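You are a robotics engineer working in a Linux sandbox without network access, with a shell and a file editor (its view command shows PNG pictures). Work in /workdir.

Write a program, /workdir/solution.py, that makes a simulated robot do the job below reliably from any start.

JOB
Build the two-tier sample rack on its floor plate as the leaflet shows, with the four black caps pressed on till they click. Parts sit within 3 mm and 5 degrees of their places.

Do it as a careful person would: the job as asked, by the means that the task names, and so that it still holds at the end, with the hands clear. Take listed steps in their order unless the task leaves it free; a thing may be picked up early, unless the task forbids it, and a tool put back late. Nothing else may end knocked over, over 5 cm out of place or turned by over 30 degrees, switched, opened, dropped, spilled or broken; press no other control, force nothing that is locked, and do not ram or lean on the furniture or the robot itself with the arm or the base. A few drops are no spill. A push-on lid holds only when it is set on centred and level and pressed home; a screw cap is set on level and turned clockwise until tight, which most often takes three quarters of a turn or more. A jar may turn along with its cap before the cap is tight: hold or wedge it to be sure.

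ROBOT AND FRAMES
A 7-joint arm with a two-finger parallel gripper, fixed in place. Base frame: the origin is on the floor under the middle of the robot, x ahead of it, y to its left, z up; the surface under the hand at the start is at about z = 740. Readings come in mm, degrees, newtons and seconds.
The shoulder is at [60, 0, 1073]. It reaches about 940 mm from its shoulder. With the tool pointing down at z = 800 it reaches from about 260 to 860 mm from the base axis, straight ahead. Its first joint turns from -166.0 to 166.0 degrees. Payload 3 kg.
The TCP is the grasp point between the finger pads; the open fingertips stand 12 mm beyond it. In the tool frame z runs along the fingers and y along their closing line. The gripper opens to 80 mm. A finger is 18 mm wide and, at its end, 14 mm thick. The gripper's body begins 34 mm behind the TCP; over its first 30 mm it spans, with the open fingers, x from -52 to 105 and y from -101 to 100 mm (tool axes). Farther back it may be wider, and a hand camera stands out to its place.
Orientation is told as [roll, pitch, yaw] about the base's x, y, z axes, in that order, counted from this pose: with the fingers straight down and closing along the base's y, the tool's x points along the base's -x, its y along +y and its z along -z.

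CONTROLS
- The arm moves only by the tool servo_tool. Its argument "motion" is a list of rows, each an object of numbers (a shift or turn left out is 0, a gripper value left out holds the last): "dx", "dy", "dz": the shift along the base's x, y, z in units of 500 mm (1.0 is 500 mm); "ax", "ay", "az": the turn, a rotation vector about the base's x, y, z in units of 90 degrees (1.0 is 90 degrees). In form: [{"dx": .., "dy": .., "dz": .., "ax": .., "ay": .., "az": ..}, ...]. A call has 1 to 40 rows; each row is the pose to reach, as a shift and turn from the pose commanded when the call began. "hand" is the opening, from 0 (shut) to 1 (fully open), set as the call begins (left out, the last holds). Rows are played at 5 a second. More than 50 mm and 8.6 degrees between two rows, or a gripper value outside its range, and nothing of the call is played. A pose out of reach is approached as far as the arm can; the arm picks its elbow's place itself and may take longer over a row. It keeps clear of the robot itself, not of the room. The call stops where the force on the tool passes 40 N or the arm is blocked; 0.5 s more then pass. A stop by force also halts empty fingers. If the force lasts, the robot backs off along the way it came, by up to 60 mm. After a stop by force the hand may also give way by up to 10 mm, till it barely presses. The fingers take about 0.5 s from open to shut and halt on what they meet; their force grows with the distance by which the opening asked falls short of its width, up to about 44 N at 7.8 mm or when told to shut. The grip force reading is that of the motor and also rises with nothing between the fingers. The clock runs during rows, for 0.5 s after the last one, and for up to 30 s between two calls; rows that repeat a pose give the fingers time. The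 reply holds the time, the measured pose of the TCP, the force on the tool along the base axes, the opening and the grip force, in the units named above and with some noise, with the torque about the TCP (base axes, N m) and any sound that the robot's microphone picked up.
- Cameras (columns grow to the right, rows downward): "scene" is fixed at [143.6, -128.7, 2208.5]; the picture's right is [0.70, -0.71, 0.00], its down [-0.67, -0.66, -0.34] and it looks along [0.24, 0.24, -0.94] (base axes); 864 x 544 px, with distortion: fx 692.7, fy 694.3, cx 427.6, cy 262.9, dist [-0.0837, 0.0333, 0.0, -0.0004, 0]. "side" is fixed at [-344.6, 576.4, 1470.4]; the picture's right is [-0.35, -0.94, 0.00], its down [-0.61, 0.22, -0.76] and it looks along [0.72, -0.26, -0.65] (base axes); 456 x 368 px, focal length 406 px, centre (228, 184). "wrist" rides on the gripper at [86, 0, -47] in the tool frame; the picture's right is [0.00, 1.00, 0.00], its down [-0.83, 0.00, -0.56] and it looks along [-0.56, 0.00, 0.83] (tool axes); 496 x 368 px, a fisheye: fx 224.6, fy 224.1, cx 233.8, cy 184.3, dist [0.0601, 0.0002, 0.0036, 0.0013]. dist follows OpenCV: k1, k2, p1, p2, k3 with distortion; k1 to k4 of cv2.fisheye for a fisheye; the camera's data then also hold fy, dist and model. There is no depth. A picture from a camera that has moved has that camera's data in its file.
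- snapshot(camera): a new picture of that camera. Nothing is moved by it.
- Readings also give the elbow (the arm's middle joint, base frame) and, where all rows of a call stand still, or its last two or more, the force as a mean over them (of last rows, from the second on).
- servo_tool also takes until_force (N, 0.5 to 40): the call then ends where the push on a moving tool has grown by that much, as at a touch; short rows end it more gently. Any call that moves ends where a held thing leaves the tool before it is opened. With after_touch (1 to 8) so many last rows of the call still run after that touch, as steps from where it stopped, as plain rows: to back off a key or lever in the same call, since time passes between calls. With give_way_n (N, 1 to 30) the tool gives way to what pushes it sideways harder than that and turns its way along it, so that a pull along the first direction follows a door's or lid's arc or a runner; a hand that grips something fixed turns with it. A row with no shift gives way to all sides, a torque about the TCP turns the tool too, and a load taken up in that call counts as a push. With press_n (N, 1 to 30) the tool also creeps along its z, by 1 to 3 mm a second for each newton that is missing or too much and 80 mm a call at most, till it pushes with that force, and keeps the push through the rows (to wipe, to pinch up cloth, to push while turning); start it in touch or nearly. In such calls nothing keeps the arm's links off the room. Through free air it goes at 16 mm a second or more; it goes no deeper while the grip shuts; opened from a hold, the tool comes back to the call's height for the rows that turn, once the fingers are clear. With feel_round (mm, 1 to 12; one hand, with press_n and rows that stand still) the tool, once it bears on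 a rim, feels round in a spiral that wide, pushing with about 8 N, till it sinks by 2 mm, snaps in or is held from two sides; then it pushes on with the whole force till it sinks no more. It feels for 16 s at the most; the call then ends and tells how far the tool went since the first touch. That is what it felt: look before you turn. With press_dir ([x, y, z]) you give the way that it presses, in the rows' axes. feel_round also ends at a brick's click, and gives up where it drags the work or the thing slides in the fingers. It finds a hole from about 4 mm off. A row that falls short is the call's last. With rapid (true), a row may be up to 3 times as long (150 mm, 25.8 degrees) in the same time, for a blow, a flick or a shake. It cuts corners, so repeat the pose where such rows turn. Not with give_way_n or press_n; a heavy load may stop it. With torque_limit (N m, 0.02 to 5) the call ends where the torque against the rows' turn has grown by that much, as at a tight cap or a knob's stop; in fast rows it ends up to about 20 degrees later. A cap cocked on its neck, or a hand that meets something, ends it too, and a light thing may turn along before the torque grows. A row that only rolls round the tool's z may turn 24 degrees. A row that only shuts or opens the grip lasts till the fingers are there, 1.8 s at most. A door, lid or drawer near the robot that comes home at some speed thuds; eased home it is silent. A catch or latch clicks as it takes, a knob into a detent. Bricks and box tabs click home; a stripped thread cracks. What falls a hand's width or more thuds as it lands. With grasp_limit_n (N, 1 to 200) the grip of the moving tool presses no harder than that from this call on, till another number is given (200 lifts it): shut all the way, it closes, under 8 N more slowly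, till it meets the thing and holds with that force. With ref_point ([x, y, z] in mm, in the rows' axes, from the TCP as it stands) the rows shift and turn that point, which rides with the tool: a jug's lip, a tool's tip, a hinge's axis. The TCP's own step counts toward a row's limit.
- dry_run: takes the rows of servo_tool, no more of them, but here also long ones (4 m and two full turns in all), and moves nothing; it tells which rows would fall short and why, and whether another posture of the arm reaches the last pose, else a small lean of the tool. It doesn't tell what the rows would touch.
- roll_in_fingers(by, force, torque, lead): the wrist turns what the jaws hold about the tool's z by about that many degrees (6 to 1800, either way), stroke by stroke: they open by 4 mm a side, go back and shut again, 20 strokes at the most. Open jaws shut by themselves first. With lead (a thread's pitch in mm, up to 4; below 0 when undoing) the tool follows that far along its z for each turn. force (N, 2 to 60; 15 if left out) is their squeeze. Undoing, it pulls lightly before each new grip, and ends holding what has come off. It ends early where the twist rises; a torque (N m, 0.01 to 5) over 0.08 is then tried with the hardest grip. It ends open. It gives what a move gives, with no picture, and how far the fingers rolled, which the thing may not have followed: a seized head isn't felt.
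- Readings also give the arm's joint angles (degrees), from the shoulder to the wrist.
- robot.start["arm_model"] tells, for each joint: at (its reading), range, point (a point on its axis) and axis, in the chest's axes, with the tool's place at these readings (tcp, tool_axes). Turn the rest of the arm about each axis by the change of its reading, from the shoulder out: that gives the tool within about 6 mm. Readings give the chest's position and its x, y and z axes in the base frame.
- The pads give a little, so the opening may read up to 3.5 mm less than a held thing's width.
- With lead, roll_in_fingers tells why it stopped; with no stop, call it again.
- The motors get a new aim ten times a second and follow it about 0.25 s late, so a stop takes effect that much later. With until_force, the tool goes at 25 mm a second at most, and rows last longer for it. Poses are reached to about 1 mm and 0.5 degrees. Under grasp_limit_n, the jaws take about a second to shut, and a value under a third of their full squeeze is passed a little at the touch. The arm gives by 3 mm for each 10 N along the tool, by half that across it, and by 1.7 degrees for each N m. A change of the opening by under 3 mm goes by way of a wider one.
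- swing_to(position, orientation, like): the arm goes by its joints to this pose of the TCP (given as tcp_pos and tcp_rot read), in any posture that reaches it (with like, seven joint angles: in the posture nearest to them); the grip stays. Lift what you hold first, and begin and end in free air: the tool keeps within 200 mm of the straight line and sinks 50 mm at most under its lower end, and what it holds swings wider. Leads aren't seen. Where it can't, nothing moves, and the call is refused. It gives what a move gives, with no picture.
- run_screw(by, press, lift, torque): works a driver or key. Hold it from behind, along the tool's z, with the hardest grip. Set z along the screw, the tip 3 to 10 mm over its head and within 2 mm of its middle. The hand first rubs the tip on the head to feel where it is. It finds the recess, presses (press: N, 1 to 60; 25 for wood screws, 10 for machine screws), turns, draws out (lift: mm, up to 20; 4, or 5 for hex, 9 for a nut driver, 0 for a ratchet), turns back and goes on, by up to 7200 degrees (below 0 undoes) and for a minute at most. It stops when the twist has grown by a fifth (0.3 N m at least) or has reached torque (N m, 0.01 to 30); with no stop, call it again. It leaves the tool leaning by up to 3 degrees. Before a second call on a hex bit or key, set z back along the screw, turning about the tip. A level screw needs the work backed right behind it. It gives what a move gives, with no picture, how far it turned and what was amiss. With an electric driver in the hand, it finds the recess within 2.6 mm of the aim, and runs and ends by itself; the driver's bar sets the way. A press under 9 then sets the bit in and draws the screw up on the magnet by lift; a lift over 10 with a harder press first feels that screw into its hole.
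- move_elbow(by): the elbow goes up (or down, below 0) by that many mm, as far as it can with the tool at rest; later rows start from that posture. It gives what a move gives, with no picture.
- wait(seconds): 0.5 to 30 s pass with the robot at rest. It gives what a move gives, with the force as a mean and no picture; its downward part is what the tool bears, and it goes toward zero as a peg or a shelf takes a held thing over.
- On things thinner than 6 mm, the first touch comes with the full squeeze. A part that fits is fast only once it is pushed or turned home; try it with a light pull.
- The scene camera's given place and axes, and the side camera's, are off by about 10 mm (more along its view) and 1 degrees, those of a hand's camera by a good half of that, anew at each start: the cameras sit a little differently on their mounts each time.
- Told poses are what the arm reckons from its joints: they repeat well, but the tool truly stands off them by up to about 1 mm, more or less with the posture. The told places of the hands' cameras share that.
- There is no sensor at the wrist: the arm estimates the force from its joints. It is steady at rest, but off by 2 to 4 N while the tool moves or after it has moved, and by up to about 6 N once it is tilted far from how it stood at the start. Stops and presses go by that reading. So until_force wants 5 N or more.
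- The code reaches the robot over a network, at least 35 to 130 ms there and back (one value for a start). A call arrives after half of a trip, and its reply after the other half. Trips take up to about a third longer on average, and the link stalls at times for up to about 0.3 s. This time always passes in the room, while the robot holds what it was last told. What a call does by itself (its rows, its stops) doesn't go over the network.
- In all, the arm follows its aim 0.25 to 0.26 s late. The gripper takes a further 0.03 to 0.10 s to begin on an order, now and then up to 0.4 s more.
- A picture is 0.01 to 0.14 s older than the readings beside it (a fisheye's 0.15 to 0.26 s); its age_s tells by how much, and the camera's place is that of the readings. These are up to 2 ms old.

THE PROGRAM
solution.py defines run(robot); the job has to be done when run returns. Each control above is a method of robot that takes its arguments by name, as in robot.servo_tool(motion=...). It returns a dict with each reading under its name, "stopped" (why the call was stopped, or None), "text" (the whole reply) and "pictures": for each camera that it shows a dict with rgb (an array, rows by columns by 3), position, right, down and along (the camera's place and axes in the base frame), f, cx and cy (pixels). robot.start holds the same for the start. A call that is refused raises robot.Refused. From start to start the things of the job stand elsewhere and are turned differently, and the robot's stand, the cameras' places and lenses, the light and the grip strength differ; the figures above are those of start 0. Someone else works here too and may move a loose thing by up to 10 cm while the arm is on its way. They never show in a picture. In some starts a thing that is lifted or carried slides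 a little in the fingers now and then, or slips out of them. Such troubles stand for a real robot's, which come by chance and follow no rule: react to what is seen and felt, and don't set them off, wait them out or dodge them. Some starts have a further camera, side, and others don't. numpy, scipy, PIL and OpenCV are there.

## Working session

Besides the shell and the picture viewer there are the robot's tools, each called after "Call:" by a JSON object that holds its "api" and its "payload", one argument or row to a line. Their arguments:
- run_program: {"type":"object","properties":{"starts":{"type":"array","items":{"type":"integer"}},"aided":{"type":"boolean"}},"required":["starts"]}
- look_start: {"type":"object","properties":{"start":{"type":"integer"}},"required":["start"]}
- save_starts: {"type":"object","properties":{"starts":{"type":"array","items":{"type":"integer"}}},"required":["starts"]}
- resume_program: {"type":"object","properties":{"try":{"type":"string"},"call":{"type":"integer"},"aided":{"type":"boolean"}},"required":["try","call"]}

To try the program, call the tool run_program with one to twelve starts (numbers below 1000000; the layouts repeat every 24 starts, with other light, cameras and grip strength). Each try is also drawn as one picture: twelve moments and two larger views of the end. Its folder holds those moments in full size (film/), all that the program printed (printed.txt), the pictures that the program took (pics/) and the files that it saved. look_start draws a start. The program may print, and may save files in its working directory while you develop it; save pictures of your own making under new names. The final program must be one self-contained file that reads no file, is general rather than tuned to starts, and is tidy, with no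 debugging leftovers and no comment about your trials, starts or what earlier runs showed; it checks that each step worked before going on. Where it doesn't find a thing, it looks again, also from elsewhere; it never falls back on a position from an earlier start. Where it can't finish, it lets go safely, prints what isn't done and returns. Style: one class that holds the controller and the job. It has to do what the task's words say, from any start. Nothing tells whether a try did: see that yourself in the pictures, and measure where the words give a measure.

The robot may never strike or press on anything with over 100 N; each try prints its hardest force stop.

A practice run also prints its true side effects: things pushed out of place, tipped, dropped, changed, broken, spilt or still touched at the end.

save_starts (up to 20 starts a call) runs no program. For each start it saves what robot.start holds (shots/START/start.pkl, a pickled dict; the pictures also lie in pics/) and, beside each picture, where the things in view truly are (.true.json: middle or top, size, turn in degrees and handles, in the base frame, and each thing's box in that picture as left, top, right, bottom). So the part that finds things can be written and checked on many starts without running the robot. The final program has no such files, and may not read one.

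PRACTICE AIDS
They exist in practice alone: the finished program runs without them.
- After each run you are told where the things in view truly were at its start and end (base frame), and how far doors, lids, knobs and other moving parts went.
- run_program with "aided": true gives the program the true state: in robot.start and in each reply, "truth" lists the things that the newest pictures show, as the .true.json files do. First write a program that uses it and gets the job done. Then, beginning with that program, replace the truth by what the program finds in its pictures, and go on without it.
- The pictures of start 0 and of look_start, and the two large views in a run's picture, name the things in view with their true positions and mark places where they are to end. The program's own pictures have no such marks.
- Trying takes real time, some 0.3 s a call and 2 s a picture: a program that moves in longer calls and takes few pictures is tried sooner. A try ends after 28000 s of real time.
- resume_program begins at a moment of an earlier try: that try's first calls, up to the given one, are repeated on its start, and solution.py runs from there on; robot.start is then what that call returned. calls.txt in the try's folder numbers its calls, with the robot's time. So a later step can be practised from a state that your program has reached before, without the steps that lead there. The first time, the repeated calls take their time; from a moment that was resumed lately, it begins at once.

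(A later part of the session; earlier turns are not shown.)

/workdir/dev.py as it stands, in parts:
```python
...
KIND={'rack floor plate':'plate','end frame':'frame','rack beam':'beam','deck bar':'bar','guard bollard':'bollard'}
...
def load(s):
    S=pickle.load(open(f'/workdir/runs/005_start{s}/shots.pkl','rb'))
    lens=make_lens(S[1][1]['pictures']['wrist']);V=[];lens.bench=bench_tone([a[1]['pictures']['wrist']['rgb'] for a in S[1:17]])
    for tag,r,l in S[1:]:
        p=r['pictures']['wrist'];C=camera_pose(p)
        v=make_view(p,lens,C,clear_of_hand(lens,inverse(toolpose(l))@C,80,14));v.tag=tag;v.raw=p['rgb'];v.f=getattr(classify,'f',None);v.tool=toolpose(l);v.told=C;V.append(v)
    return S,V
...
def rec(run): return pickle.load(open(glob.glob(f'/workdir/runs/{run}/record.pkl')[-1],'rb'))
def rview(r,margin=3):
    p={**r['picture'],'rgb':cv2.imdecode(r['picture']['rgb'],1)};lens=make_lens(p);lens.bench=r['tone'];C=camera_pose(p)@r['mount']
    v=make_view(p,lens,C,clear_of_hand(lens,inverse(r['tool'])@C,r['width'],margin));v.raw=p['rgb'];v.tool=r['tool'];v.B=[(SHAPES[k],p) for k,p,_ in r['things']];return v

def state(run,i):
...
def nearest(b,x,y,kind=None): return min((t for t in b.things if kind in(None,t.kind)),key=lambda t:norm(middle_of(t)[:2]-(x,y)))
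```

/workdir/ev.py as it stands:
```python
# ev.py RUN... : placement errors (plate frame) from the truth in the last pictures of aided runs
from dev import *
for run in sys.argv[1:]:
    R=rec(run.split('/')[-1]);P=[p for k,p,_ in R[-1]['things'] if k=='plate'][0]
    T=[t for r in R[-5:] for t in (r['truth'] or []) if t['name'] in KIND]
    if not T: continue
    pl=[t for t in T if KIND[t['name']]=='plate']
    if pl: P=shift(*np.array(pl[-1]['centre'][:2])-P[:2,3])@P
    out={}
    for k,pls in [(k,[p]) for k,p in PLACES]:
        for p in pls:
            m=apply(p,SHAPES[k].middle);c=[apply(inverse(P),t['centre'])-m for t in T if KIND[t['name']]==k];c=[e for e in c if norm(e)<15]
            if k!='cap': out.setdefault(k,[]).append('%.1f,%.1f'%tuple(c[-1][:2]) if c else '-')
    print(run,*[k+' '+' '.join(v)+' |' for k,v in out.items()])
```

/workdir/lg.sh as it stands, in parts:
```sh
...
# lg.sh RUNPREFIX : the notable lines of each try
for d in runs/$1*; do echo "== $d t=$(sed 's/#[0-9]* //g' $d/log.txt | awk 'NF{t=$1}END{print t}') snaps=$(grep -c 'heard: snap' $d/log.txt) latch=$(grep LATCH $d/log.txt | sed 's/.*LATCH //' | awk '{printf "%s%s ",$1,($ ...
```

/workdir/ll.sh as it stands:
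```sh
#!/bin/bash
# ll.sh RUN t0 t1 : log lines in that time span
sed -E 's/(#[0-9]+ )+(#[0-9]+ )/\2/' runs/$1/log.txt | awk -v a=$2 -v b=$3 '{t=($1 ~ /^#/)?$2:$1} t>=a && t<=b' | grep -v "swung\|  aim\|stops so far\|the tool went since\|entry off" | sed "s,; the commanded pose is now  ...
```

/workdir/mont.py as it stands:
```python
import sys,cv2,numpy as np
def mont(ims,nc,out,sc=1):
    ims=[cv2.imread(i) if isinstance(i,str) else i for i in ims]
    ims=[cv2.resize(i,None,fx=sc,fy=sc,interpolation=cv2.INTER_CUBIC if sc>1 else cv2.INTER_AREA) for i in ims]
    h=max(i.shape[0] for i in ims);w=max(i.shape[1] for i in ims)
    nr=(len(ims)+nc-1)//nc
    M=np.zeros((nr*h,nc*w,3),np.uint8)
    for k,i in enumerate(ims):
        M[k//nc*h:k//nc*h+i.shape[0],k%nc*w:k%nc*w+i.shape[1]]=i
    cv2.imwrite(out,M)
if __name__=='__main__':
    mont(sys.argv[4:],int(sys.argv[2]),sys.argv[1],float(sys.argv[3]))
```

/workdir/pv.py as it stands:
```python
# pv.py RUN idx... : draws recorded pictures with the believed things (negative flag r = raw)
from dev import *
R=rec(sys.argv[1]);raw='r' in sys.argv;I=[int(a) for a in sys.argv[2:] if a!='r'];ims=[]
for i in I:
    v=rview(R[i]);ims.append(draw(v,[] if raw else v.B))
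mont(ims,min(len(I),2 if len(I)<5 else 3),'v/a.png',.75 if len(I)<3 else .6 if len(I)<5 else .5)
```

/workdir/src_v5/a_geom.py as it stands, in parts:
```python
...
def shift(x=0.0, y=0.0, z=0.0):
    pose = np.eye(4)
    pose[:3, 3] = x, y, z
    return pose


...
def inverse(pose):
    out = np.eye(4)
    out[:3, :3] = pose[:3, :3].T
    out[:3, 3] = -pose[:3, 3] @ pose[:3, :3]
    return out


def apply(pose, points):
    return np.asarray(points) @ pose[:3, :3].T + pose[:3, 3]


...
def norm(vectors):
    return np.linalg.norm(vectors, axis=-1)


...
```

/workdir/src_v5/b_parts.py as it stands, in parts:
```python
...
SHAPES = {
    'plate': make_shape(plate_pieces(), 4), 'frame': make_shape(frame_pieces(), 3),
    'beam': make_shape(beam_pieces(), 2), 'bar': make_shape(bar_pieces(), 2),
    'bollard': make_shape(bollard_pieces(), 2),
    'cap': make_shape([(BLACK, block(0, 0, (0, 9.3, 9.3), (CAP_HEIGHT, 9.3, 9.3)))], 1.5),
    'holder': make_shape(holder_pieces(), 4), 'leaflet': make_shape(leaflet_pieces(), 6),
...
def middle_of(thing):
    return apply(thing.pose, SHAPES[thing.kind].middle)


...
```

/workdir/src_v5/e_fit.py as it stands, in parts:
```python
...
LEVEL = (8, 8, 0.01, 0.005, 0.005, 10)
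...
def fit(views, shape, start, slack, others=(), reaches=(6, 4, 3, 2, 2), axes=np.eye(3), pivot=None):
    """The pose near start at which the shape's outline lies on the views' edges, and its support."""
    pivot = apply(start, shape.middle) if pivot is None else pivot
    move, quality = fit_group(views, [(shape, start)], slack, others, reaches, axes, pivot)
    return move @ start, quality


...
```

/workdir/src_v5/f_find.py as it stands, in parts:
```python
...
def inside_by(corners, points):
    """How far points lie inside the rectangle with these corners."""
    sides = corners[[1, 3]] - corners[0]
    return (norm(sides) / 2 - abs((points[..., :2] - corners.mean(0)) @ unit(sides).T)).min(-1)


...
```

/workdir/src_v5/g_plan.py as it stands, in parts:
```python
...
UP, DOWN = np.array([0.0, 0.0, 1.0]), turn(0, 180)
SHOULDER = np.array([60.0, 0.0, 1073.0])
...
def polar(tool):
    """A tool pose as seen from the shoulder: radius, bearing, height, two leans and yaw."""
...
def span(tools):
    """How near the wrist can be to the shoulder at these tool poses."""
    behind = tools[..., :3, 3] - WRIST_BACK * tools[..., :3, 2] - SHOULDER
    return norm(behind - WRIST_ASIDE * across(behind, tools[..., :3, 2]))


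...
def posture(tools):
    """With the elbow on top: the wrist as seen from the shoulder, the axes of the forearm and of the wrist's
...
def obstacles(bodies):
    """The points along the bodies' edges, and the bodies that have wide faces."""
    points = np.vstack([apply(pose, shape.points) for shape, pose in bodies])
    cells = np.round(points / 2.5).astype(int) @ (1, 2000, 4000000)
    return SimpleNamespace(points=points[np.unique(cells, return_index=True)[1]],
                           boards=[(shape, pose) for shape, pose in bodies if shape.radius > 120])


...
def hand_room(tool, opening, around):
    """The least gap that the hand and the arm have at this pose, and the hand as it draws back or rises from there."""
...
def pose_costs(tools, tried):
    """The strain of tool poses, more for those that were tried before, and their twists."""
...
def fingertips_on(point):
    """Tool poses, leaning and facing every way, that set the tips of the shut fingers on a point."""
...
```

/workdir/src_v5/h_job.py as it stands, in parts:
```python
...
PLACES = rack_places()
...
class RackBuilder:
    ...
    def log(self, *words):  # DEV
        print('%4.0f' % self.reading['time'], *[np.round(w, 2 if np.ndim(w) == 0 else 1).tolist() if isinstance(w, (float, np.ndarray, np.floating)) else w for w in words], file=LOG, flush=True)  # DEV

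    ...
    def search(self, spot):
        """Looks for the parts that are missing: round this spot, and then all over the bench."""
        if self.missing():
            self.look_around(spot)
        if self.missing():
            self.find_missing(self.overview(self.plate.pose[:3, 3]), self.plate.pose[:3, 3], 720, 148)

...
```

```bash
cd /workdir && W=200 ./ll.sh 032_start48 640 830; grep -B6 -A6 " felt" runs/032_start69/log.txt | cut -c1-200; cat > t28.py <<'E'
from dev import *
b=state('032_start52',31);t=nearest(b,937,130,'bar');print(t.pose)
bodies=b.bodies(t);around=obstacles(bodies)
top=middle_of(t)+UP*8
tools=fingertips_on(top);print(np.sort(span(tools))[:8]);c=pose_costs(tools,())[0]
for n in np.argsort(span(tools))[:8]: print(polar(tools[n]),span(tools[n]),posture(tools[n]).bend,c[n],hand_room(tools[n],0,around))
print(inside_by(b.bench,apply(t.pose,SHAPES['bar'].corners)).min())
E
python3 t28.py
```

```text
#72  649 refit beam None [506,114,740] by 0.64 q 0.92
 655 width 11 off [0.4,0.2,0.5] [-2.4,-0.5,2.1]
#73  659 in hand by [-0.0,0.4,-1.0] [0.0,-0.2,0.2] q 0.94
 659 rack by [0.6,0.5,0.0] 0.04 q 0.73
 666 seat [-0.2,-0.9,11] [-1.6,0.4,3.2]
 679 felt [2.7,6.2,1.4] [4.9,2.0,8.9]
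#74  686 rack by [-1.2,-0.4,0.0] -0.2 q 0.72
 686 PLACED beam [0.1,3.6,-0.0] [0.0,-0.0,-1.6] q 0.52
 686 TROUBLE a beam is not seen in its place 
#79  707 rack by [0.3,-0.8,-0.0] -0.03 q 0.69
 707 found beam [599,381,735] 1.04 rack 38
 707 missing {}
 707 aside beam None None None
 707 aside beam None None None
 707 TROUBLE no beam can be got at 
#84  760 rack by [-0.3,-0.6,0.0] 0.05 q 0.66
 760 found beam [492,286,926] 3.56 rack 2.69
 760 missing {}
 760 PICK beam tilt 3.56 [518,35,937,-3.4,0.9,90] grasp [-20,0.0,12] open 30 cost 0.18
#85  793 refit beam None [492,285,926] by 1.63 q 0.85
 799 width 11 off [-0.5,0.2,-0.3] [-1.3,-0.3,2.6]
#86  802 in hand by [-0.0,0.5,0.6] [0.0,-0.7,-0.1] q 0.95
 802 rack by [-0.1,0.9,-0.0] -0.19 q 0.8
 810 seat [0.2,0.2,1.2] [0.8,-1.5,0.4]
#87  815 rack by [0.6,0.3,0.0] 0.25 q 0.78
 815 PLACED beam [-0.0,-0.3,0.0] [-0.0,0.0,-0.3] q 0.7
 815 PICK bar tilt 0.0 [638,-7.6,754,-0.0,0.0,69] grasp [-0.0,-0.0,14] open 44 cost 0.22
#88  821 refit bar None [692,-84,740] by 0.57 q 0.98
 826 width 25 off [0.2,0.4,-0.4] [-1.4,1.6,1.0]
 504 rack by [-0.0, 0.5, 0.0] 0.15 q 0.75
#58  506 in hand by [0.0, -0.1, -0.3] [0.0, 0.5, -0.2] q 0.65
 506 rack by [0.2, 0.0, 0.0] 0.0 q 0.75
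 509 entry off [-0.1, 0.1, 24.8]
 510 seat [-0.1, -0.3, 20.1] [-0.5, 2.3, -3.1]
 529   >> the tool went since the first touch: [1.1, 0.3, 0.2] [600.7, -198.9, 949.4] 11.7
 529 felt [-0.5, -1.8, 0.3] [-8.8, -1.0, 3.2]
#59  535 rack by [-0.1, -0.0, 0.0] 0.0 q 0.75
 535 PLACED frame [-0.6, -0.3, 0.0] [0.0, 0.0, -0.2] q 0.79
 535 PICK beam tilt 0.0 [329.4, -40.9, 755.0, 0.0, 0.0, 141.5] grasp [20.0, 0.0, 15.0] open 30 cost 0.21
#60  541 refit beam None [312.5, -234.1, 740.0] by 1.53 q 0.91
 546 width 11.7 off [0.2, 0.1, -0.2] [-1.9, 0.8, -2.7]
#61  551 in hand by [0.0, 0.2, -1.2] [-0.0, 0.8, -0.1] q 0.85
[[  0.99  -0.15  -0.   937.32]
 [  0.15   0.99   0.   130.54]
 [  0.    -0.     1.   740.  ]
 [  0.     0.     0.     1.  ]]
[706.36 706.36 709.93 709.93 710.27 710.27 710.27 710.27]
[883.06   8.46 770.48  -0.   -52.   180.  ] 706.3579781129744 -4.136692430264371 inf 11.362971738014167
[883.06   8.46 770.48  -0.   -52.     0.  ] 706.3579781129745 -4.1366924302644135 inf 0.0
[885.63   8.46 770.94  -0.   -42.     0.  ] 709.9264577123458 10.645251470625452 inf 0.0
[885.63   8.46 770.94   0.   -42.   180.  ] 709.9264577123458 10.645251470625471 4.130932127209013 12.0
[888.1    9.3  771.91 -20.75 -51.7  149.17] 710.2706528753307 8.648494549940754 inf -20.261628385872086
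[888.1    9.3  771.91 -20.75 -51.7  -30.83] 710.2706528753308 8.648494549940734 inf 0.0
[ 888.1     7.63  771.91   20.75  -51.7  -149.17] 710.2706528753308 8.648494549940686 inf 12.0
[888.1    7.63 771.91  20.75 -51.7   30.83] 710.2706528753308 8.648494549940702 inf 0.0
226.95431456702096
```

```bash
cd /workdir && for f in runs/0{1,2,3}*/log.txt; do grep -B3 -A3 " felt " $f | grep "seat\|felt\|PLACED\|went since" | sed -E 's/(#[0-9]+ )+//' | sed "s,^,${f:5:12} ," ; done | cut -c1-130 | grep -v "seat \[[^]]*, [012]\.[0-9]\]" | tail -70; grep -h "entry off" runs/032*/log.txt | sed 's/.*off //' | tr -d '[],' | awk '{a=$1<0?-$1:$1; b=$2<0?-$2:$2; if(a>0.5||b>0.5) n++; m++} END{print n,m}'; grep -B1 "666 seat" runs/032_start48/log.txt; python3 pv.py 032_start48 73 74 86 87
```

```text
011_start6/l  224 felt [4.1, 0.1, 1.6] [-1.8, -0.1, 0.8]
011_start6/l  229 PLACED bollard [1.1, -0.1, -0.0] [-0.0, 0.0, 0.0] q 0.52
011_start7/l  107 seat [-0.7, -0.1, 5.4] [-1.1, -0.5, 1.8]
011_start7/l  117   >> the tool went since the first touch: [-3.0, -1.1, -3.3] [628.2, -199.8, 784.3] 19.5
011_start7/l  117 felt [-3.8, 0.5, 2.0] [-0.5, -1.7, 1.1]
011_start7/l  122 PLACED bollard [-0.7, 0.2, -0.0] [-0.0, -0.0, 0.0] q 0.62
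011_start7/l  152 seat [0.7, 0.2, 5.4] [-1.7, -1.2, -1.5]
011_start7/l  162   >> the tool went since the first touch: [-2.0, -2.4, -3.3] [570.9, 11.2, 784.4] 19.5
011_start7/l  162 felt [4.0, 0.6, 2.0] [0.6, -0.2, -0.3]
011_start7/l  168 PLACED bollard [0.4, 0.3, 0.0] [0.0, 0.0, 0.0] q 0.58
016_start5/l  258 seat [1.0, -1.2, 22.5] [-1.5, -0.7, -0.6]
016_start5/l  276   >> the tool went since the first touch: [0.9, 1.2, 0.0] [658.5, 332.4, 807.2] 19.6
016_start5/l  276 felt [1.7, -0.8, 22.6] [-1.6, -2.2, 5.8]
016_start5/l  284 seat [0.7, -0.7, 22.4] [-0.4, -1.4, -0.7]
016_start5/l  301   >> the tool went since the first touch: [0.3, 1.1, 0.0] [657.3, 332.5, 807.3] 19.6
016_start5/l  301 felt [1.4, 0.1, 22.6] [-0.8, -1.2, 6.2]
024_start12/  191 seat [-1.1, -0.4, 22.9] [-0.3, 0.3, 1.3]
024_start12/  195   >> the tool went since the first touch: [-0.3, 2.2, -21.9] [641.6, -102.8, 790.9] 19.2
024_start12/  195 felt [1.4, -1.7, 1.4] [-2.0, 0.1, 1.5]
024_start12/  200 PLACED bollard [1.3, -1.2, -0.0] [0.0, 0.0, 0.0] q 0.38
024_start23/  605 seat [-0.3, -0.2, 19.0] [-2.1, -0.8, -4.1]
024_start23/  623   >> the tool went since the first touch: [-2.7, 2.2, 0.0] [498.6, -207.9, 940.2] 12.0
024_start23/  623 felt [1.4, 2.0, -2.2] [3.7, -3.2, 3.1]
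024_start23/  629 PLACED frame [1.0, 0.7, -0.0] [0.0, 0.0, -0.1] q 0.68
030_start0/l  322 seat [-0.3, 0.0, 19.1] [-0.6, 2.3, -1.5]
030_start0/l  339   >> the tool went since the first touch: [1.1, 0.9, 0.0] [403.3, 357.0, 806.1] 19.5
030_start0/l  339 felt [-1.9, 0.5, 19.0] [-1.1, 2.4, 6.6]
030_start0/l  347 seat [-0.3, 0.3, 18.7] [1.3, -1.3, -1.2]
030_start0/l  364   >> the tool went since the first touch: [1.3, 0.8, 0.0] [403.8, 356.8, 806.1] 19.5
030_start0/l  364 felt [-1.9, 1.0, 18.8] [1.0, 1.0, 5.6]
030_start3/l  271 seat [-0.6, 0.7, 22.9] [-0.4, 0.6, 0.8]
030_start3/l  276   >> the tool went since the first touch: [-2.5, 0.2, -22.0] [522.4, -212.6, 785.0] 19.4
030_start3/l  276 felt [1.5, -0.3, 0.8] [0.4, 0.6, 0.3]
030_start3/l  281 PLACED bollard [-0.1, -0.2, 0.0] [-0.0, 0.0, 0.0] q 0.53
030_start6/l  829 seat [0.0, -0.5, 20.4] [0.8, 0.1, -3.4]
030_start6/l  833   >> the tool went since the first touch: [-0.6, -1.7, -21.4] [592.8, 224.9, 939.2] 11.8
030_start6/l  833 felt [-0.9, 2.4, -1.4] [-0.9, 1.4, -2.4]
030_start6/l  838 PLACED frame [-0.9, 0.4, 0.0] [0.0, 0.0, 0.3] q 0.85
031_start13/  862 seat [-0.7, -0.4, 20.9] [1.0, 0.8, 1.3]
031_start13/  879   >> the tool went since the first touch: [1.2, 0.5, 0.0] [490.7, 502.6, 991.7] 18.7
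031_start13/  879 felt [-0.6, 1.1, 20.7] [-0.8, 0.3, 8.5]
031_start13/  887 seat [0.1, 0.1, 21.1] [0.9, 0.2, 1.0]
031_start13/  904   >> the tool went since the first touch: [1.1, 0.2, 0.0] [491.7, 502.3, 991.7] 18.7
031_start13/  904 felt [0.3, 1.2, 21.0] [0.2, -2.6, 9.1]
031_start16/ 1472 seat [-0.0, -0.4, 20.2] [0.4, -0.1, 0.4]
031_start16/ 1489   >> the tool went since the first touch: [0.9, -0.3, -0.1] [602.7, -160.8, 994.4] 18.9
031_start16/ 1489 felt [1.1, -0.9, 20.2] [-1.6, -0.5, 7.8]
031_start16/ 1497 seat [0.7, -0.2, 21.0] [-0.8, 0.5, 1.7]
031_start16/ 1514   >> the tool went since the first touch: [1.1, -0.9, -0.1] [603.6, -161.0, 994.4] 18.9
031_start16/ 1514 felt [1.7, -1.0, 20.9] [-2.9, 1.2, 8.5]
031_start17/ 1397 seat [0.6, 0.2, 20.5] [1.1, -0.5, 1.7]
031_start17/ 1414   >> the tool went since the first touch: [0.0, 0.9, 0.0] [610.8, -54.4, 991.6] 18.4
031_start17/ 1414 felt [0.5, 1.4, 20.1] [-1.6, -2.9, 8.7]
031_start17/ 1422 seat [0.4, 0.3, 21.1] [1.9, -1.1, 2.0]
031_start17/ 1439   >> the tool went since the first touch: [-0.7, 0.8, -0.1] [610.1, -55.5, 991.6] 18.4
031_start17/ 1439 felt [-0.8, 1.1, 20.4] [-0.5, -2.2, 9.2]
031_start19/ 1822 seat [-0.0, -0.3, 19.6] [-1.5, -1.7, 1.1]
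031_start19/ 1839   >> the tool went since the first touch: [1.4, -0.6, 0.0] [494.2, 35.6, 991.7] 18.3
031_start19/ 1839 felt [0.4, 1.3, 19.2] [-2.4, -1.9, 5.6]
031_start19/ 1847 seat [0.3, 0.8, 19.0] [-0.9, 1.3, 2.2]
031_start19/ 1864   >> the tool went since the first touch: [1.0, -1.3, 0.1] [494.6, 34.3, 991.9] 18.3
031_start19/ 1864 felt [1.7, 1.7, 19.2] [-1.8, 0.2, 7.1]
032_start48/  666 seat [-0.2, -0.9, 11.5] [-1.6, 0.4, 3.2]
032_start48/  679   >> the tool went since the first touch: [-8.4, -2.8, 0.1] [525.5, 240.3, 933.8] 11.8
032_start48/  679 felt [2.7, 6.2, 1.4] [4.9, 2.0, 8.9]
032_start48/  686 PLACED beam [0.1, 3.6, -0.0] [0.0, -0.0, -1.6] q 0.52
032_start69/  510 seat [-0.1, -0.3, 20.1] [-0.5, 2.3, -3.1]
032_start69/  529   >> the tool went since the first touch: [1.1, 0.3, 0.2] [600.7, -198.9, 949.4] 11.7
032_start69/  529 felt [-0.5, -1.8, 0.3] [-8.8, -1.0, 3.2]
032_start69/  535 PLACED frame [-0.6, -0.3, 0.0] [0.0, 0.0, -0.2] q 0.79
26 132
 663 entry off [0.8, -0.0, 34.6]
 666 seat [-0.2, -0.9, 11.5] [-1.6, 0.4, 3.2]
```

View /workdir/v/a.png

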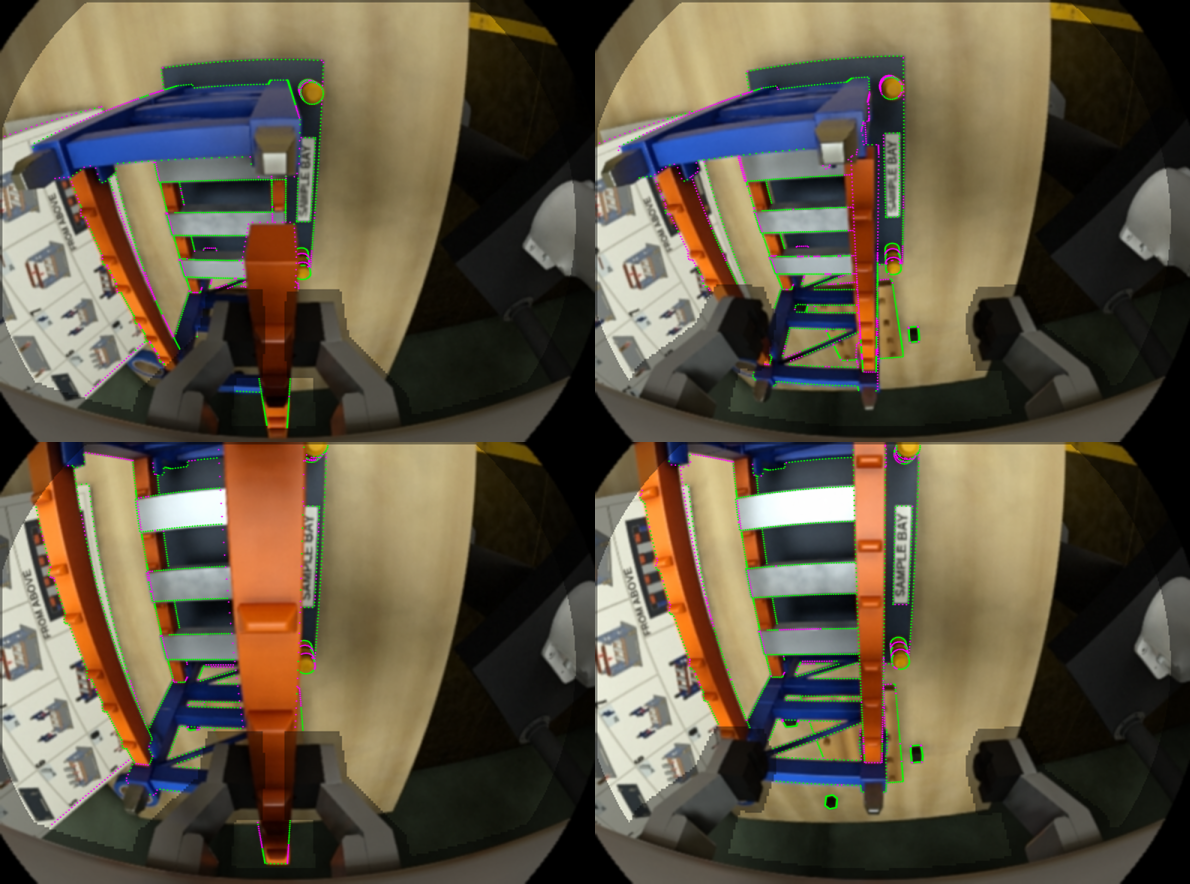

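```bash
cd /workdir && cat > t29.py <<'E'
import glob,re,collections,numpy as np
np.set_printoptions(precision=2,suppress=True,linewidth=150)
H=collections.defaultdict(list);Q=collections.defaultdict(list);G=collections.defaultdict(list)
for f in glob.glob('runs/02[4-9]*/log.txt')+glob.glob('runs/03*/log.txt'):
    last=None
    for l in open(f):
        m=re.search(r' seat \[(.*?)\]',l)
        if m: last=float(m[1].split(',')[2])
        m=re.search(r'PLACED (\w+) \[(.*?)\] \[(.*?)\] q (.*)',l)
        if m: H[m[1]].append(last);Q[m[1]].append(float(m[4]));G[m[1]].append(np.hypot(*eval(m[2])[:2]))
for k in H: print(k,len(H[k]),'h',np.sort(H[k])[:3],np.sort(H[k])[-14:],'\n   q',np.sort(Q[k])[:8],np.median(Q[k]),'\n   gap',np.sort(G[k])[-8:])
E
python3 t29.py; python3 ev.py runs/031_start1[2379] runs/031_start14 runs/030_start[1236] 2>&1 | cut -c1-200
```

```text
bollard 71 h [-0.9 -0.5 -0.4] [ 1.1  1.1  1.2  1.2  1.2  1.3  1.3  1.4  1.4  1.4  1.5  1.9 22.9 22.9] 
   q [0.38 0.41 0.41 0.46 0.47 0.49 0.5  0.5 ] 0.55 
   gap [0.78 0.81 0.81 0.81 0.86 1.39 1.62 1.77]
frame 135 h [-2.2 -2.  -1.6] [ 1.1  1.1  1.1  1.2  1.2  1.3  1.3  1.3  1.4  1.7  2.6 19.  20.1 20.4] 
   q [0.61 0.63 0.64 0.64 0.64 0.65 0.65 0.65] 0.76 
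   gap [0.85 0.91 0.92 0.95 0.98 1.22 1.26 1.46]
beam 134 h [-6.1 -1.4 -0.9] [ 1.4  1.5  1.5  1.6  1.7  2.   2.   2.   2.2  2.3  2.9  2.9  3.4 11.5] 
   q [0.36 0.52 0.6  0.66 0.66 0.66 0.67 0.68] 0.85 
   gap [1.08 1.08 1.1  1.12 1.17 1.3  1.32 3.6 ]
bar 231 h [-4.9 -3.2 -2.6] [1.1 1.1 1.2 1.2 1.2 1.3 1.3 1.4 1.7 1.8 2.1 2.2 2.8 3.2] 
   q [0.51 0.64 0.66 0.68 0.72 0.72 0.73 0.74] 0.91 
   gap [1.52 1.53 1.6  1.7  1.77 1.92 1.97 2.5 ]
cap 92 h [-0.5 -0.3 -0.3] [2.3 2.3 2.3 2.4 2.4 2.4 2.5 2.5 2.5 2.6 2.7 2.7 2.8 3. ] 
   q [0.38 0.48 0.51 0.57 0.58 0.59 0.59 0.6 ] 0.745 
   gap [1.84 1.9  1.9  1.92 2.   2.1  2.3  3.18]
runs/031_start12 bollard - -0.8,0.9 | frame 0.2,0.2 -0.6,-0.2 0.2,0.2 -0.6,-0.1 | beam -0.1,-1.0 0.7,0.0 -0.1,-1.0 -0.3,0.0 | bar -0.2,-1.0 -0.2,-1.0 -1.2,0.0 -0.2,-1.0 -0.2,0.0 -1.2,-1.0 |
runs/031_start13 bollard 1.0,0.8 - | frame 0.9,0.7 0.6,0.4 1.6,1.4 -0.2,1.1 | beam 0.1,0.8 -0.1,1.8 0.8,1.5 0.6,2.5 | bar 1.4,2.7 0.7,0.7 0.7,1.9 1.4,1.3 2.1,2.0 1.4,2.6 |
runs/031_start17 bollard - 0.7,-0.0 | frame 0.5,0.4 -0.9,0.6 0.6,0.4 -0.8,0.6 | beam 0.2,0.1 -0.5,0.9 0.2,0.1 -0.4,0.9 | bar -0.7,1.0 0.2,1.3 0.4,1.8 -0.7,1.0 0.3,0.3 -0.5,-0.3 |
runs/031_start19 bollard -1.2,-0.4 - | frame -0.1,0.2 -0.5,-1.1 -0.2,-0.7 -1.6,-2.0 | beam 0.1,-0.8 -0.8,-0.0 -0.9,-1.7 -0.9,-2.0 | bar -0.3,0.1 0.6,1.1 -1.2,-0.9 -1.5,-2.8 -0.5,-0.8 -2.3,-1.8 |
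runs/031_start14 bollard 0.1,0.0 - | frame 1.1,0.2 0.2,0.2 1.8,0.9 0.2,0.2 | beam 0.5,0.8 0.8,1.0 1.2,1.5 0.7,1.0 | bar -0.4,1.2 0.3,-0.2 0.3,-0.1 1.0,1.2 0.9,1.8 0.3,1.3 |
runs/030_start1 bollard 0.4,0.0 - | frame 0.2,-0.1 0.5,0.5 0.2,-0.1 -0.2,-0.2 | beam 0.7,0.1 -0.0,0.4 0.0,0.8 -0.0,0.4 | bar -0.0,1.3 0.7,0.6 0.7,0.6 0.7,0.6 0.7,0.6 -0.0,1.3 |
runs/030_start2 bollard - -0.8,0.8 | frame -0.3,0.7 -1.4,0.4 -1.1,1.3 -1.4,0.4 | beam -0.7,0.9 -0.4,0.9 -2.1,0.8 -2.5,1.4 | bar -0.9,1.3 -0.4,1.5 -2.2,1.6 -0.9,1.2 -3.2,1.3 -2.2,1.6 |
runs/030_start3 bollard -0.2,0.7 - | frame 0.3,0.4 0.2,-0.4 0.3,0.4 0.1,0.6 | beam -0.4,0.1 -0.1,0.8 -0.5,1.1 -0.1,0.8 | bar 0.3,0.0 0.0,0.7 0.4,0.3 -0.8,0.9 -0.0,1.7 0.3,1.2 |
runs/030_start6 bollard -1.3,0.3 - | frame -0.7,0.7 -0.6,0.4 -1.3,-0.1 -0.6,0.4 | beam -0.1,0.2 -1.2,0.9 -0.8,0.8 0.2,1.0 | bar -0.7,1.3 -0.7,0.6 -1.3,1.2 -1.4,0.5 -0.7,0.6 -1.4,2.6 |
```

```bash
cd /workdir && cat ev.py; python3 - <<'E'
import pickle
r=pickle.load(open('/workdir/runs/031_start13/record.pkl','rb'))
for t in r[-1]['truth'][:7]: print(t)
E
grep "PLACED\|seat" runs/031_start13/log.txt | sed -E 's/(#[0-9]+ )+//' | cut -c1-100
```

```text
# ev.py RUN... : placement errors (plate frame) from the truth in the last pictures of aided runs
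from dev import *
for run in sys.argv[1:]:
    R=rec(run.split('/')[-1]);P=[p for k,p,_ in R[-1]['things'] if k=='plate'][0]
    T=[t for r in R[-5:] for t in (r['truth'] or []) if t['name'] in KIND]
    if not T: continue
    pl=[t for t in T if KIND[t['name']]=='plate']
    if pl: P=shift(*np.array(pl[-1]['centre'][:2])-P[:2,3])@P
    out={}
    for k,pls in [(k,[p]) for k,p in PLACES]:
        for p in pls:
            m=apply(p,SHAPES[k].middle);c=[apply(inverse(P),t['centre'])-m for t in T if KIND[t['name']]==k];c=[e for e in c if norm(e)<15]
            if k!='cap': out.setdefault(k,[]).append('%.1f,%.1f'%tuple(c[-1][:2]) if c else '-')
    print(run,*[k+' '+' '.join(v)+' |' for k,v in out.items()])
{'name': 'rack floor plate', 'centre': [523.0, 382.0, 756.0], 'size': [280.0, 170.0, 33.0], 'yaw': -45.0, 'tilt': 0, 'foot_top_z': [740.0, 773.0]}
{'name': 'end frame', 'centre': [604.0, 316.0, 811.0], 'size': [31.0, 119.0, 120.0], 'yaw': 135.0, 'tilt': 0, 'foot_top_z': [751.0, 871.0]}
{'name': 'end frame', 'centre': [458.0, 462.0, 811.0], 'size': [31.0, 119.0, 120.0], 'yaw': -45.0, 'tilt': 0, 'foot_top_z': [751.0, 871.0]}
{'name': 'rack beam', 'centre': [497.0, 355.0, 930.0], 'size': [200.0, 12.0, 23.0], 'yaw': 135.0, 'tilt': 0, 'foot_top_z': [919.0, 942.0]}
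{'name': 'rack beam', 'centre': [566.0, 425.0, 830.0], 'size': [200.0, 12.0, 23.0], 'yaw': 135.0, 'tilt': 0, 'foot_top_z': [819.0, 842.0]}
{'name': 'deck bar', 'centre': [533.0, 390.0, 831.0], 'size': [26.0, 112.0, 16.0], 'yaw': -45.0, 'tilt': 0, 'foot_top_z': [823.0, 839.0]}
{'name': 'deck bar', 'centre': [532.0, 389.0, 931.0], 'size': [26.0, 112.0, 16.0], 'yaw': 135.0, 'tilt': 0, 'foot_top_z': [923.0, 939.0]}
 107 seat [0.3, 0.2, 1.1] [1.4, 0.2, 2.9]
 112 PLACED bollard [0.0, -0.5, -0.0] [0.0, -0.0, -0.0] q 0.49
 137 seat [0.1, -0.0, 0.6] [-0.3, -0.2, 1.8]
 142 PLACED bollard [0.1, -0.2, 0.0] [-0.0, -0.0, -0.0] q 0.5
 180 seat [0.1, 0.1, 7.4] [0.2, 0.9, 1.4]
 211 seat [-0.5, 0.1, 6.9] [1.3, 0.1, -0.1]
 263 seat [0.1, 0.1, 1.3] [1.8, 0.9, -2.3]
 267 PLACED frame [0.1, 0.5, 0.0] [-0.0, 0.0, -0.2] q 0.65
 293 seat [0.4, 0.1, 0.1] [0.0, -0.6, -1.2]
 298 PLACED frame [0.2, -0.6, 0.0] [0.0, 0.0, 0.4] q 0.71
 323 seat [0.3, 0.6, 1.0] [0.8, 0.1, 1.6]
 328 PLACED beam [-0.1, 0.3, 0.0] [-0.0, -0.0, -0.4] q 0.75
 350 seat [0.2, -0.3, 0.9] [0.8, 0.1, 2.0]
 355 PLACED beam [-0.0, -0.5, 0.0] [0.0, 0.0, 0.0] q 0.71
 376 seat [0.0, 0.3, -0.3] [-0.3, -1.2, 0.6]
 381 PLACED bar [1.3, 1.2, 0.0] [-0.0, 0.0, -0.2] q 0.89
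 405 seat [0.5, 0.5, -0.1] [1.7, -0.5, 0.4]
 409 PLACED bar [0.6, -0.2, 0.0] [0.0, 0.0, -0.4] q 0.96
 431 seat [-0.3, -0.5, -1.6] [1.4, 0.7, 1.1]
 436 PLACED bar [-0.9, -0.4, 0.0] [-0.0, 0.0, 0.1] q 0.97
 461 seat [-0.3, 0.7, 1.1] [1.1, -1.8, -0.8]
 466 PLACED frame [-0.5, -0.4, 0.0] [0.0, -0.0, 0.3] q 0.66
 523 seat [0.1, 0.4, 0.9] [2.6, 0.1, -1.8]
 528 PLACED frame [0.1, -0.2, 0.0] [0.0, -0.0, -0.0] q 0.8
 552 seat [-0.2, 0.2, 1.2] [1.8, -1.2, 2.3]
 557 PLACED beam [-0.1, 0.7, 0.0] [-0.0, -0.0, -0.1] q 0.72
 579 seat [0.5, -0.7, 0.8] [0.4, -0.2, 1.0]
 584 PLACED beam [0.2, 0.3, 0.0] [-0.0, 0.0, -0.1] q 0.74
 607 seat [0.3, -0.1, -1.1] [0.2, -0.2, 6.0]
 612 PLACED bar [1.2, -0.5, 0.0] [-0.0, -0.0, 0.1] q 0.95
 636 seat [-0.0, -0.4, -1.6] [-1.1, -1.4, 6.5]
 642 PLACED bar [-0.7, 0.6, -0.0] [0.0, 0.0, 0.2] q 0.83
 665 seat [-0.2, -1.1, -1.7] [1.0, 0.1, 6.0]
 670 PLACED bar [-1.3, -0.0, 0.0] [0.0, 0.0, 0.2] q 0.87
 751 seat [-0.6, -0.4, 2.3] [0.7, -0.7, 1.2]
 756 PLACED cap [-2.1, -0.0, 0.0] [0.0, 0.0, -0.1] q 0.81
 862 seat [-0.7, -0.4, 20.9] [1.0, 0.8, 1.3]
 887 seat [0.1, 0.1, 21.1] [0.9, 0.2, 1.0]
1076 seat [-0.4, -0.1, 0.6] [-1.5, -0.3, -0.3]
1080 PLACED cap [-0.9, -0.3, -0.0] [0.0, 0.0, -0.0] q 0.72
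1114 seat [-0.3, -0.1, 3.0] [-0.8, 1.2, 1.9]
1119 PLACED cap [-1.5, -0.9, 0.0] [0.0, -0.0, 0.2] q 0.79
1150 seat [0.5, -0.1, 2.2] [1.2, 0.5, 1.2]
1155 PLACED cap [1.9, 0.3, -0.0] [0.0, 0.0, 0.2] q 0.51
```

```bash
cd /workdir
ls runs/032_start48 runs/032_start48/film | head -40; ls runs/032_start48/pics | tail -4
```

```text
runs/032_start48:
calls.txt
film
film.png
log.txt
pics
printed.txt
record.pkl
solution.py

runs/032_start48/film:
00_0s.png
01_25s.png
02_95s.png
03_131s.png
04_188s.png
05_244s.png
06_340s.png
07_421s.png
08_591s.png
09_738s.png
10_977s.png
11_1064s.png
578_wrist.json
578_wrist.png
580_wrist.json
580_wrist.png
```

```bash
cd /workdir && cat > ev2.py <<'E'
# ev2.py RUN... : own measurement of the finished rack (last 4 pictures) against the truth
from dev import *
import os
def measure(run):
    R=rec(run);V=[rview(r,5) for r in R[-4:]];th=R[-1]['things']
    P=[p for k,p,_ in th if k=='plate'][0];P0=[p for k,p,_ in R[17]['things'] if k=='plate'][0]
    B=[(SHAPES[k],P@p) for k,p in PLACES];rest=[(SHAPES[k],p) for k,p,_ in th if k in('leaflet','holder')]
    Pm,q=fit(V,SHAPES['plate'],P,LEVEL,B+rest,(4,3,2,2))
    T=[t for r in R[-5:] for t in (r['truth'] or []) if t['name'] in KIND];pl=[t for t in T if KIND[t['name']]=='plate']
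    Pt=shift(*np.array(pl[-1]['centre'][:2])-Pm[:2,3])@Pm if pl else None
    out=[]
    for n,(k,p) in enumerate(PLACES):
        m=apply(p,SHAPES[k].middle)
        f,q=fit(V,SHAPES[k],P@p,LEVEL,B[:n]+B[n+1:]+rest+[(SHAPES['plate'],Pm)],(5,3,2,2))
        own=(apply(inverse(Pm)@f,SHAPES[k].middle)-m)[:2]
        c=[apply(inverse(Pt),t['centre'])-m for t in T if KIND[t['name']]==k] if pl else [];c=[e for e in c if norm(e)<15]
        out.append(np.r_[own,c[-1][:2] if c else (np.nan,np.nan),q])
    sign=np.sign(Pm[:2,1]@(Pm[:2,3]-SHOULDER[:2]))
    return np.array(out),sign,(inverse(P0)@Pm)[:2,3],(inverse(P0)@Pt)[:2,3] if pl else None
if __name__=='__main__':
    D=pickle.load(open('ev2.pkl','rb')) if os.path.exists('ev2.pkl') else {}
    runs=[r.split('/')[-1] for r in sys.argv[1:] if 'is built' in open(r+'/printed.txt').read()]
    for r in runs:
        if r not in D: D[r]=measure(r)
        o=D[r][0];print(r,int(D[r][1]),'own max',norm(o[:16,:2]).max().round(1),norm(o[:16,:2]).argmax(),'caps',norm(o[16:,:2]).max().round(1),'true max',np.nan_to_num(norm(o[:,2:4])).max().round(1),'plate',D[r][2],D[r][3])
    pickle.dump(D,open('ev2.pkl','wb'))
    A=np.array([D[r][0]*np.r_[[D[r][1]]*4,1] for r in runs])
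    import warnings;warnings.simplefilter('ignore')
    for n,(k,p) in enumerate(PLACES):
        a=A[:,n];print(n,k.ljust(7),'own',a[:,:2].mean(0),a[:,:2].std(0),'true',np.nanmean(a[:,2:4],0),np.nanstd(a[:,2:4],0),'diff sd',np.nanstd(a[:,:2]-a[:,2:4],0),'q',a[:,4].mean().round(2))
E
python3 ev2.py runs/027* runs/030* runs/031* runs/032*
```

```text
027_start10 1 own max 2.7 13 caps 1.5 true max 2.1 plate [-0.04  0.13] [ 0.35 -0.02]
027_start15 1 own max 2.8 14 caps 2.2 true max 2.2 plate [-0.01 -0.15] [1.36 0.31]
027_start18 1 own max 2.8 2 caps 1.7 true max 1.6 plate [ 0.05 -0.18] [-0.07  0.34]
027_start20 1 own max 2.0 7 caps 2.9 true max 2.1 plate [-0.02  0.03] [-0.08  0.41]
027_start23 1 own max 2.2 15 caps 1.4 true max 2.0 plate [0.22 0.14] [-0.01  0.19]
030_start1 1 own max 2.0 5 caps 2.7 true max 1.3 plate [-0.12  0.53] [1.02 0.24]
030_start2 1 own max 3.2 14 caps 2.9 true max 3.5 plate [0.06 0.14] [ 0.94 -0.37]
030_start3 1 own max 2.3 2 caps 2.7 true max 1.6 plate [0.18 0.11] [0.85 0.31]
030_start6 1 own max 2.5 15 caps 2.6 true max 2.9 plate [ 0.19 -0.  ] [ 1.9  -0.27]
031_start13 1 own max 2.5 15 caps 2.4 true max 3.1 plate [ 0.16 -0.09] [-1.5  -0.67]
031_start19 -1 own max 2.2 13 caps 1.6 true max 3.2 plate [-0.16 -0.17] [0.46 0.41]
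032_start48 1 own max 1.9 4 caps 3.3 true max 0.0 plate [-0.18  0.38] None
032_start53 -1 own max 2.5 13 caps 2.7 true max 0.0 plate [-0.06  0.07] None
032_start56 -1 own max 3.1 0 caps 1.2 true max 0.0 plate [-0.74  0.1 ] None
032_start69 1 own max 1.5 8 caps 1.4 true max 0.0 plate [0.12 0.32] None
032_start70 -1 own max 3.3 15 caps 2.5 true max 0.0 plate [-0.1   0.06] None
0 bollard own [0.42 0.57] [0.6 0.6] true [0.22 0.48] [0.65 0.31] diff sd [0.51 0.47] q 0.43
1 bollard own [-0.09  0.14] [0.58 0.35] true [-0.15  0.64] [0.37 0.45] diff sd [0.43 0.47] q 0.4
2 frame   own [0.06 0.8 ] [0.91 0.31] true [0.01 0.38] [0.46 0.38] diff sd [0.91 0.58] q 0.53
3 frame   own [0.23 0.46] [0.68 0.43] true [-0.01  0.3 ] [0.6  0.29] diff sd [0.74 0.29] q 0.64
4 beam    own [0.12 0.65] [1.12 0.58] true [0.1  0.45] [0.6  0.39] diff sd [0.78 0.46] q 0.56
5 beam    own [0.47 0.75] [0.86 0.36] true [0.21 0.83] [0.66 0.44] diff sd [0.75 0.47] q 0.68
6 bar     own [0.21 0.39] [0.68 0.95] true [-0.05  1.24] [0.59 0.78] diff sd [0.68 0.86] q 0.74
7 bar     own [0.36 0.38] [0.65 0.89] true [0.14 0.95] [0.57 0.73] diff sd [0.3 0.3] q 0.79
8 bar     own [0.05 0.86] [0.87 0.94] true [-0.19  1.15] [0.95 0.55] diff sd [0.43 0.72] q 0.81
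9 frame   own [0.16 0.85] [0.47 0.41] true [0.21 0.69] [0.87 0.59] diff sd [0.55 0.39] q 0.73
10 frame   own [0.06 0.73] [0.51 0.57] true [-0.07  0.72] [0.73 0.48] diff sd [0.38 0.49] q 0.74
11 beam    own [0.16 1.2 ] [0.84 0.62] true [-0.36  0.98] [0.91 0.4 ] diff sd [0.36 0.46] q 0.7
12 beam    own [0.25 1.13] [0.57 0.52] true [-0.04  1.12] [0.96 0.74] diff sd [0.73 0.44] q 0.63
13 bar     own [0.34 1.23] [0.75 0.77] true [0.2  1.25] [0.92 0.69] diff sd [0.39 0.39] q 0.84
14 bar     own [0.23 0.86] [0.91 0.8 ] true [0.24 0.9 ] [1.32 0.76] diff sd [0.51 0.5 ] q 0.85
15 bar     own [0.4  1.44] [0.96 0.69] true [-0.04  1.49] [1.24 0.61] diff sd [0.46 0.43] q 0.84
16 cap     own [0.25 0.84] [0.91 0.84] true [nan nan] [nan nan] diff sd [nan nan] q 0.47
17 cap     own [0.26 1.3 ] [0.57 0.64] true [nan nan] [nan nan] diff sd [nan nan] q 0.48
18 cap     own [-0.42  0.74] [1.03 0.66] true [nan nan] [nan nan] diff sd [nan nan] q 0.52
19 cap     own [-0.24  1.24] [1.16 1.05] true [nan nan] [nan nan] diff sd [nan nan] q 0.45
```

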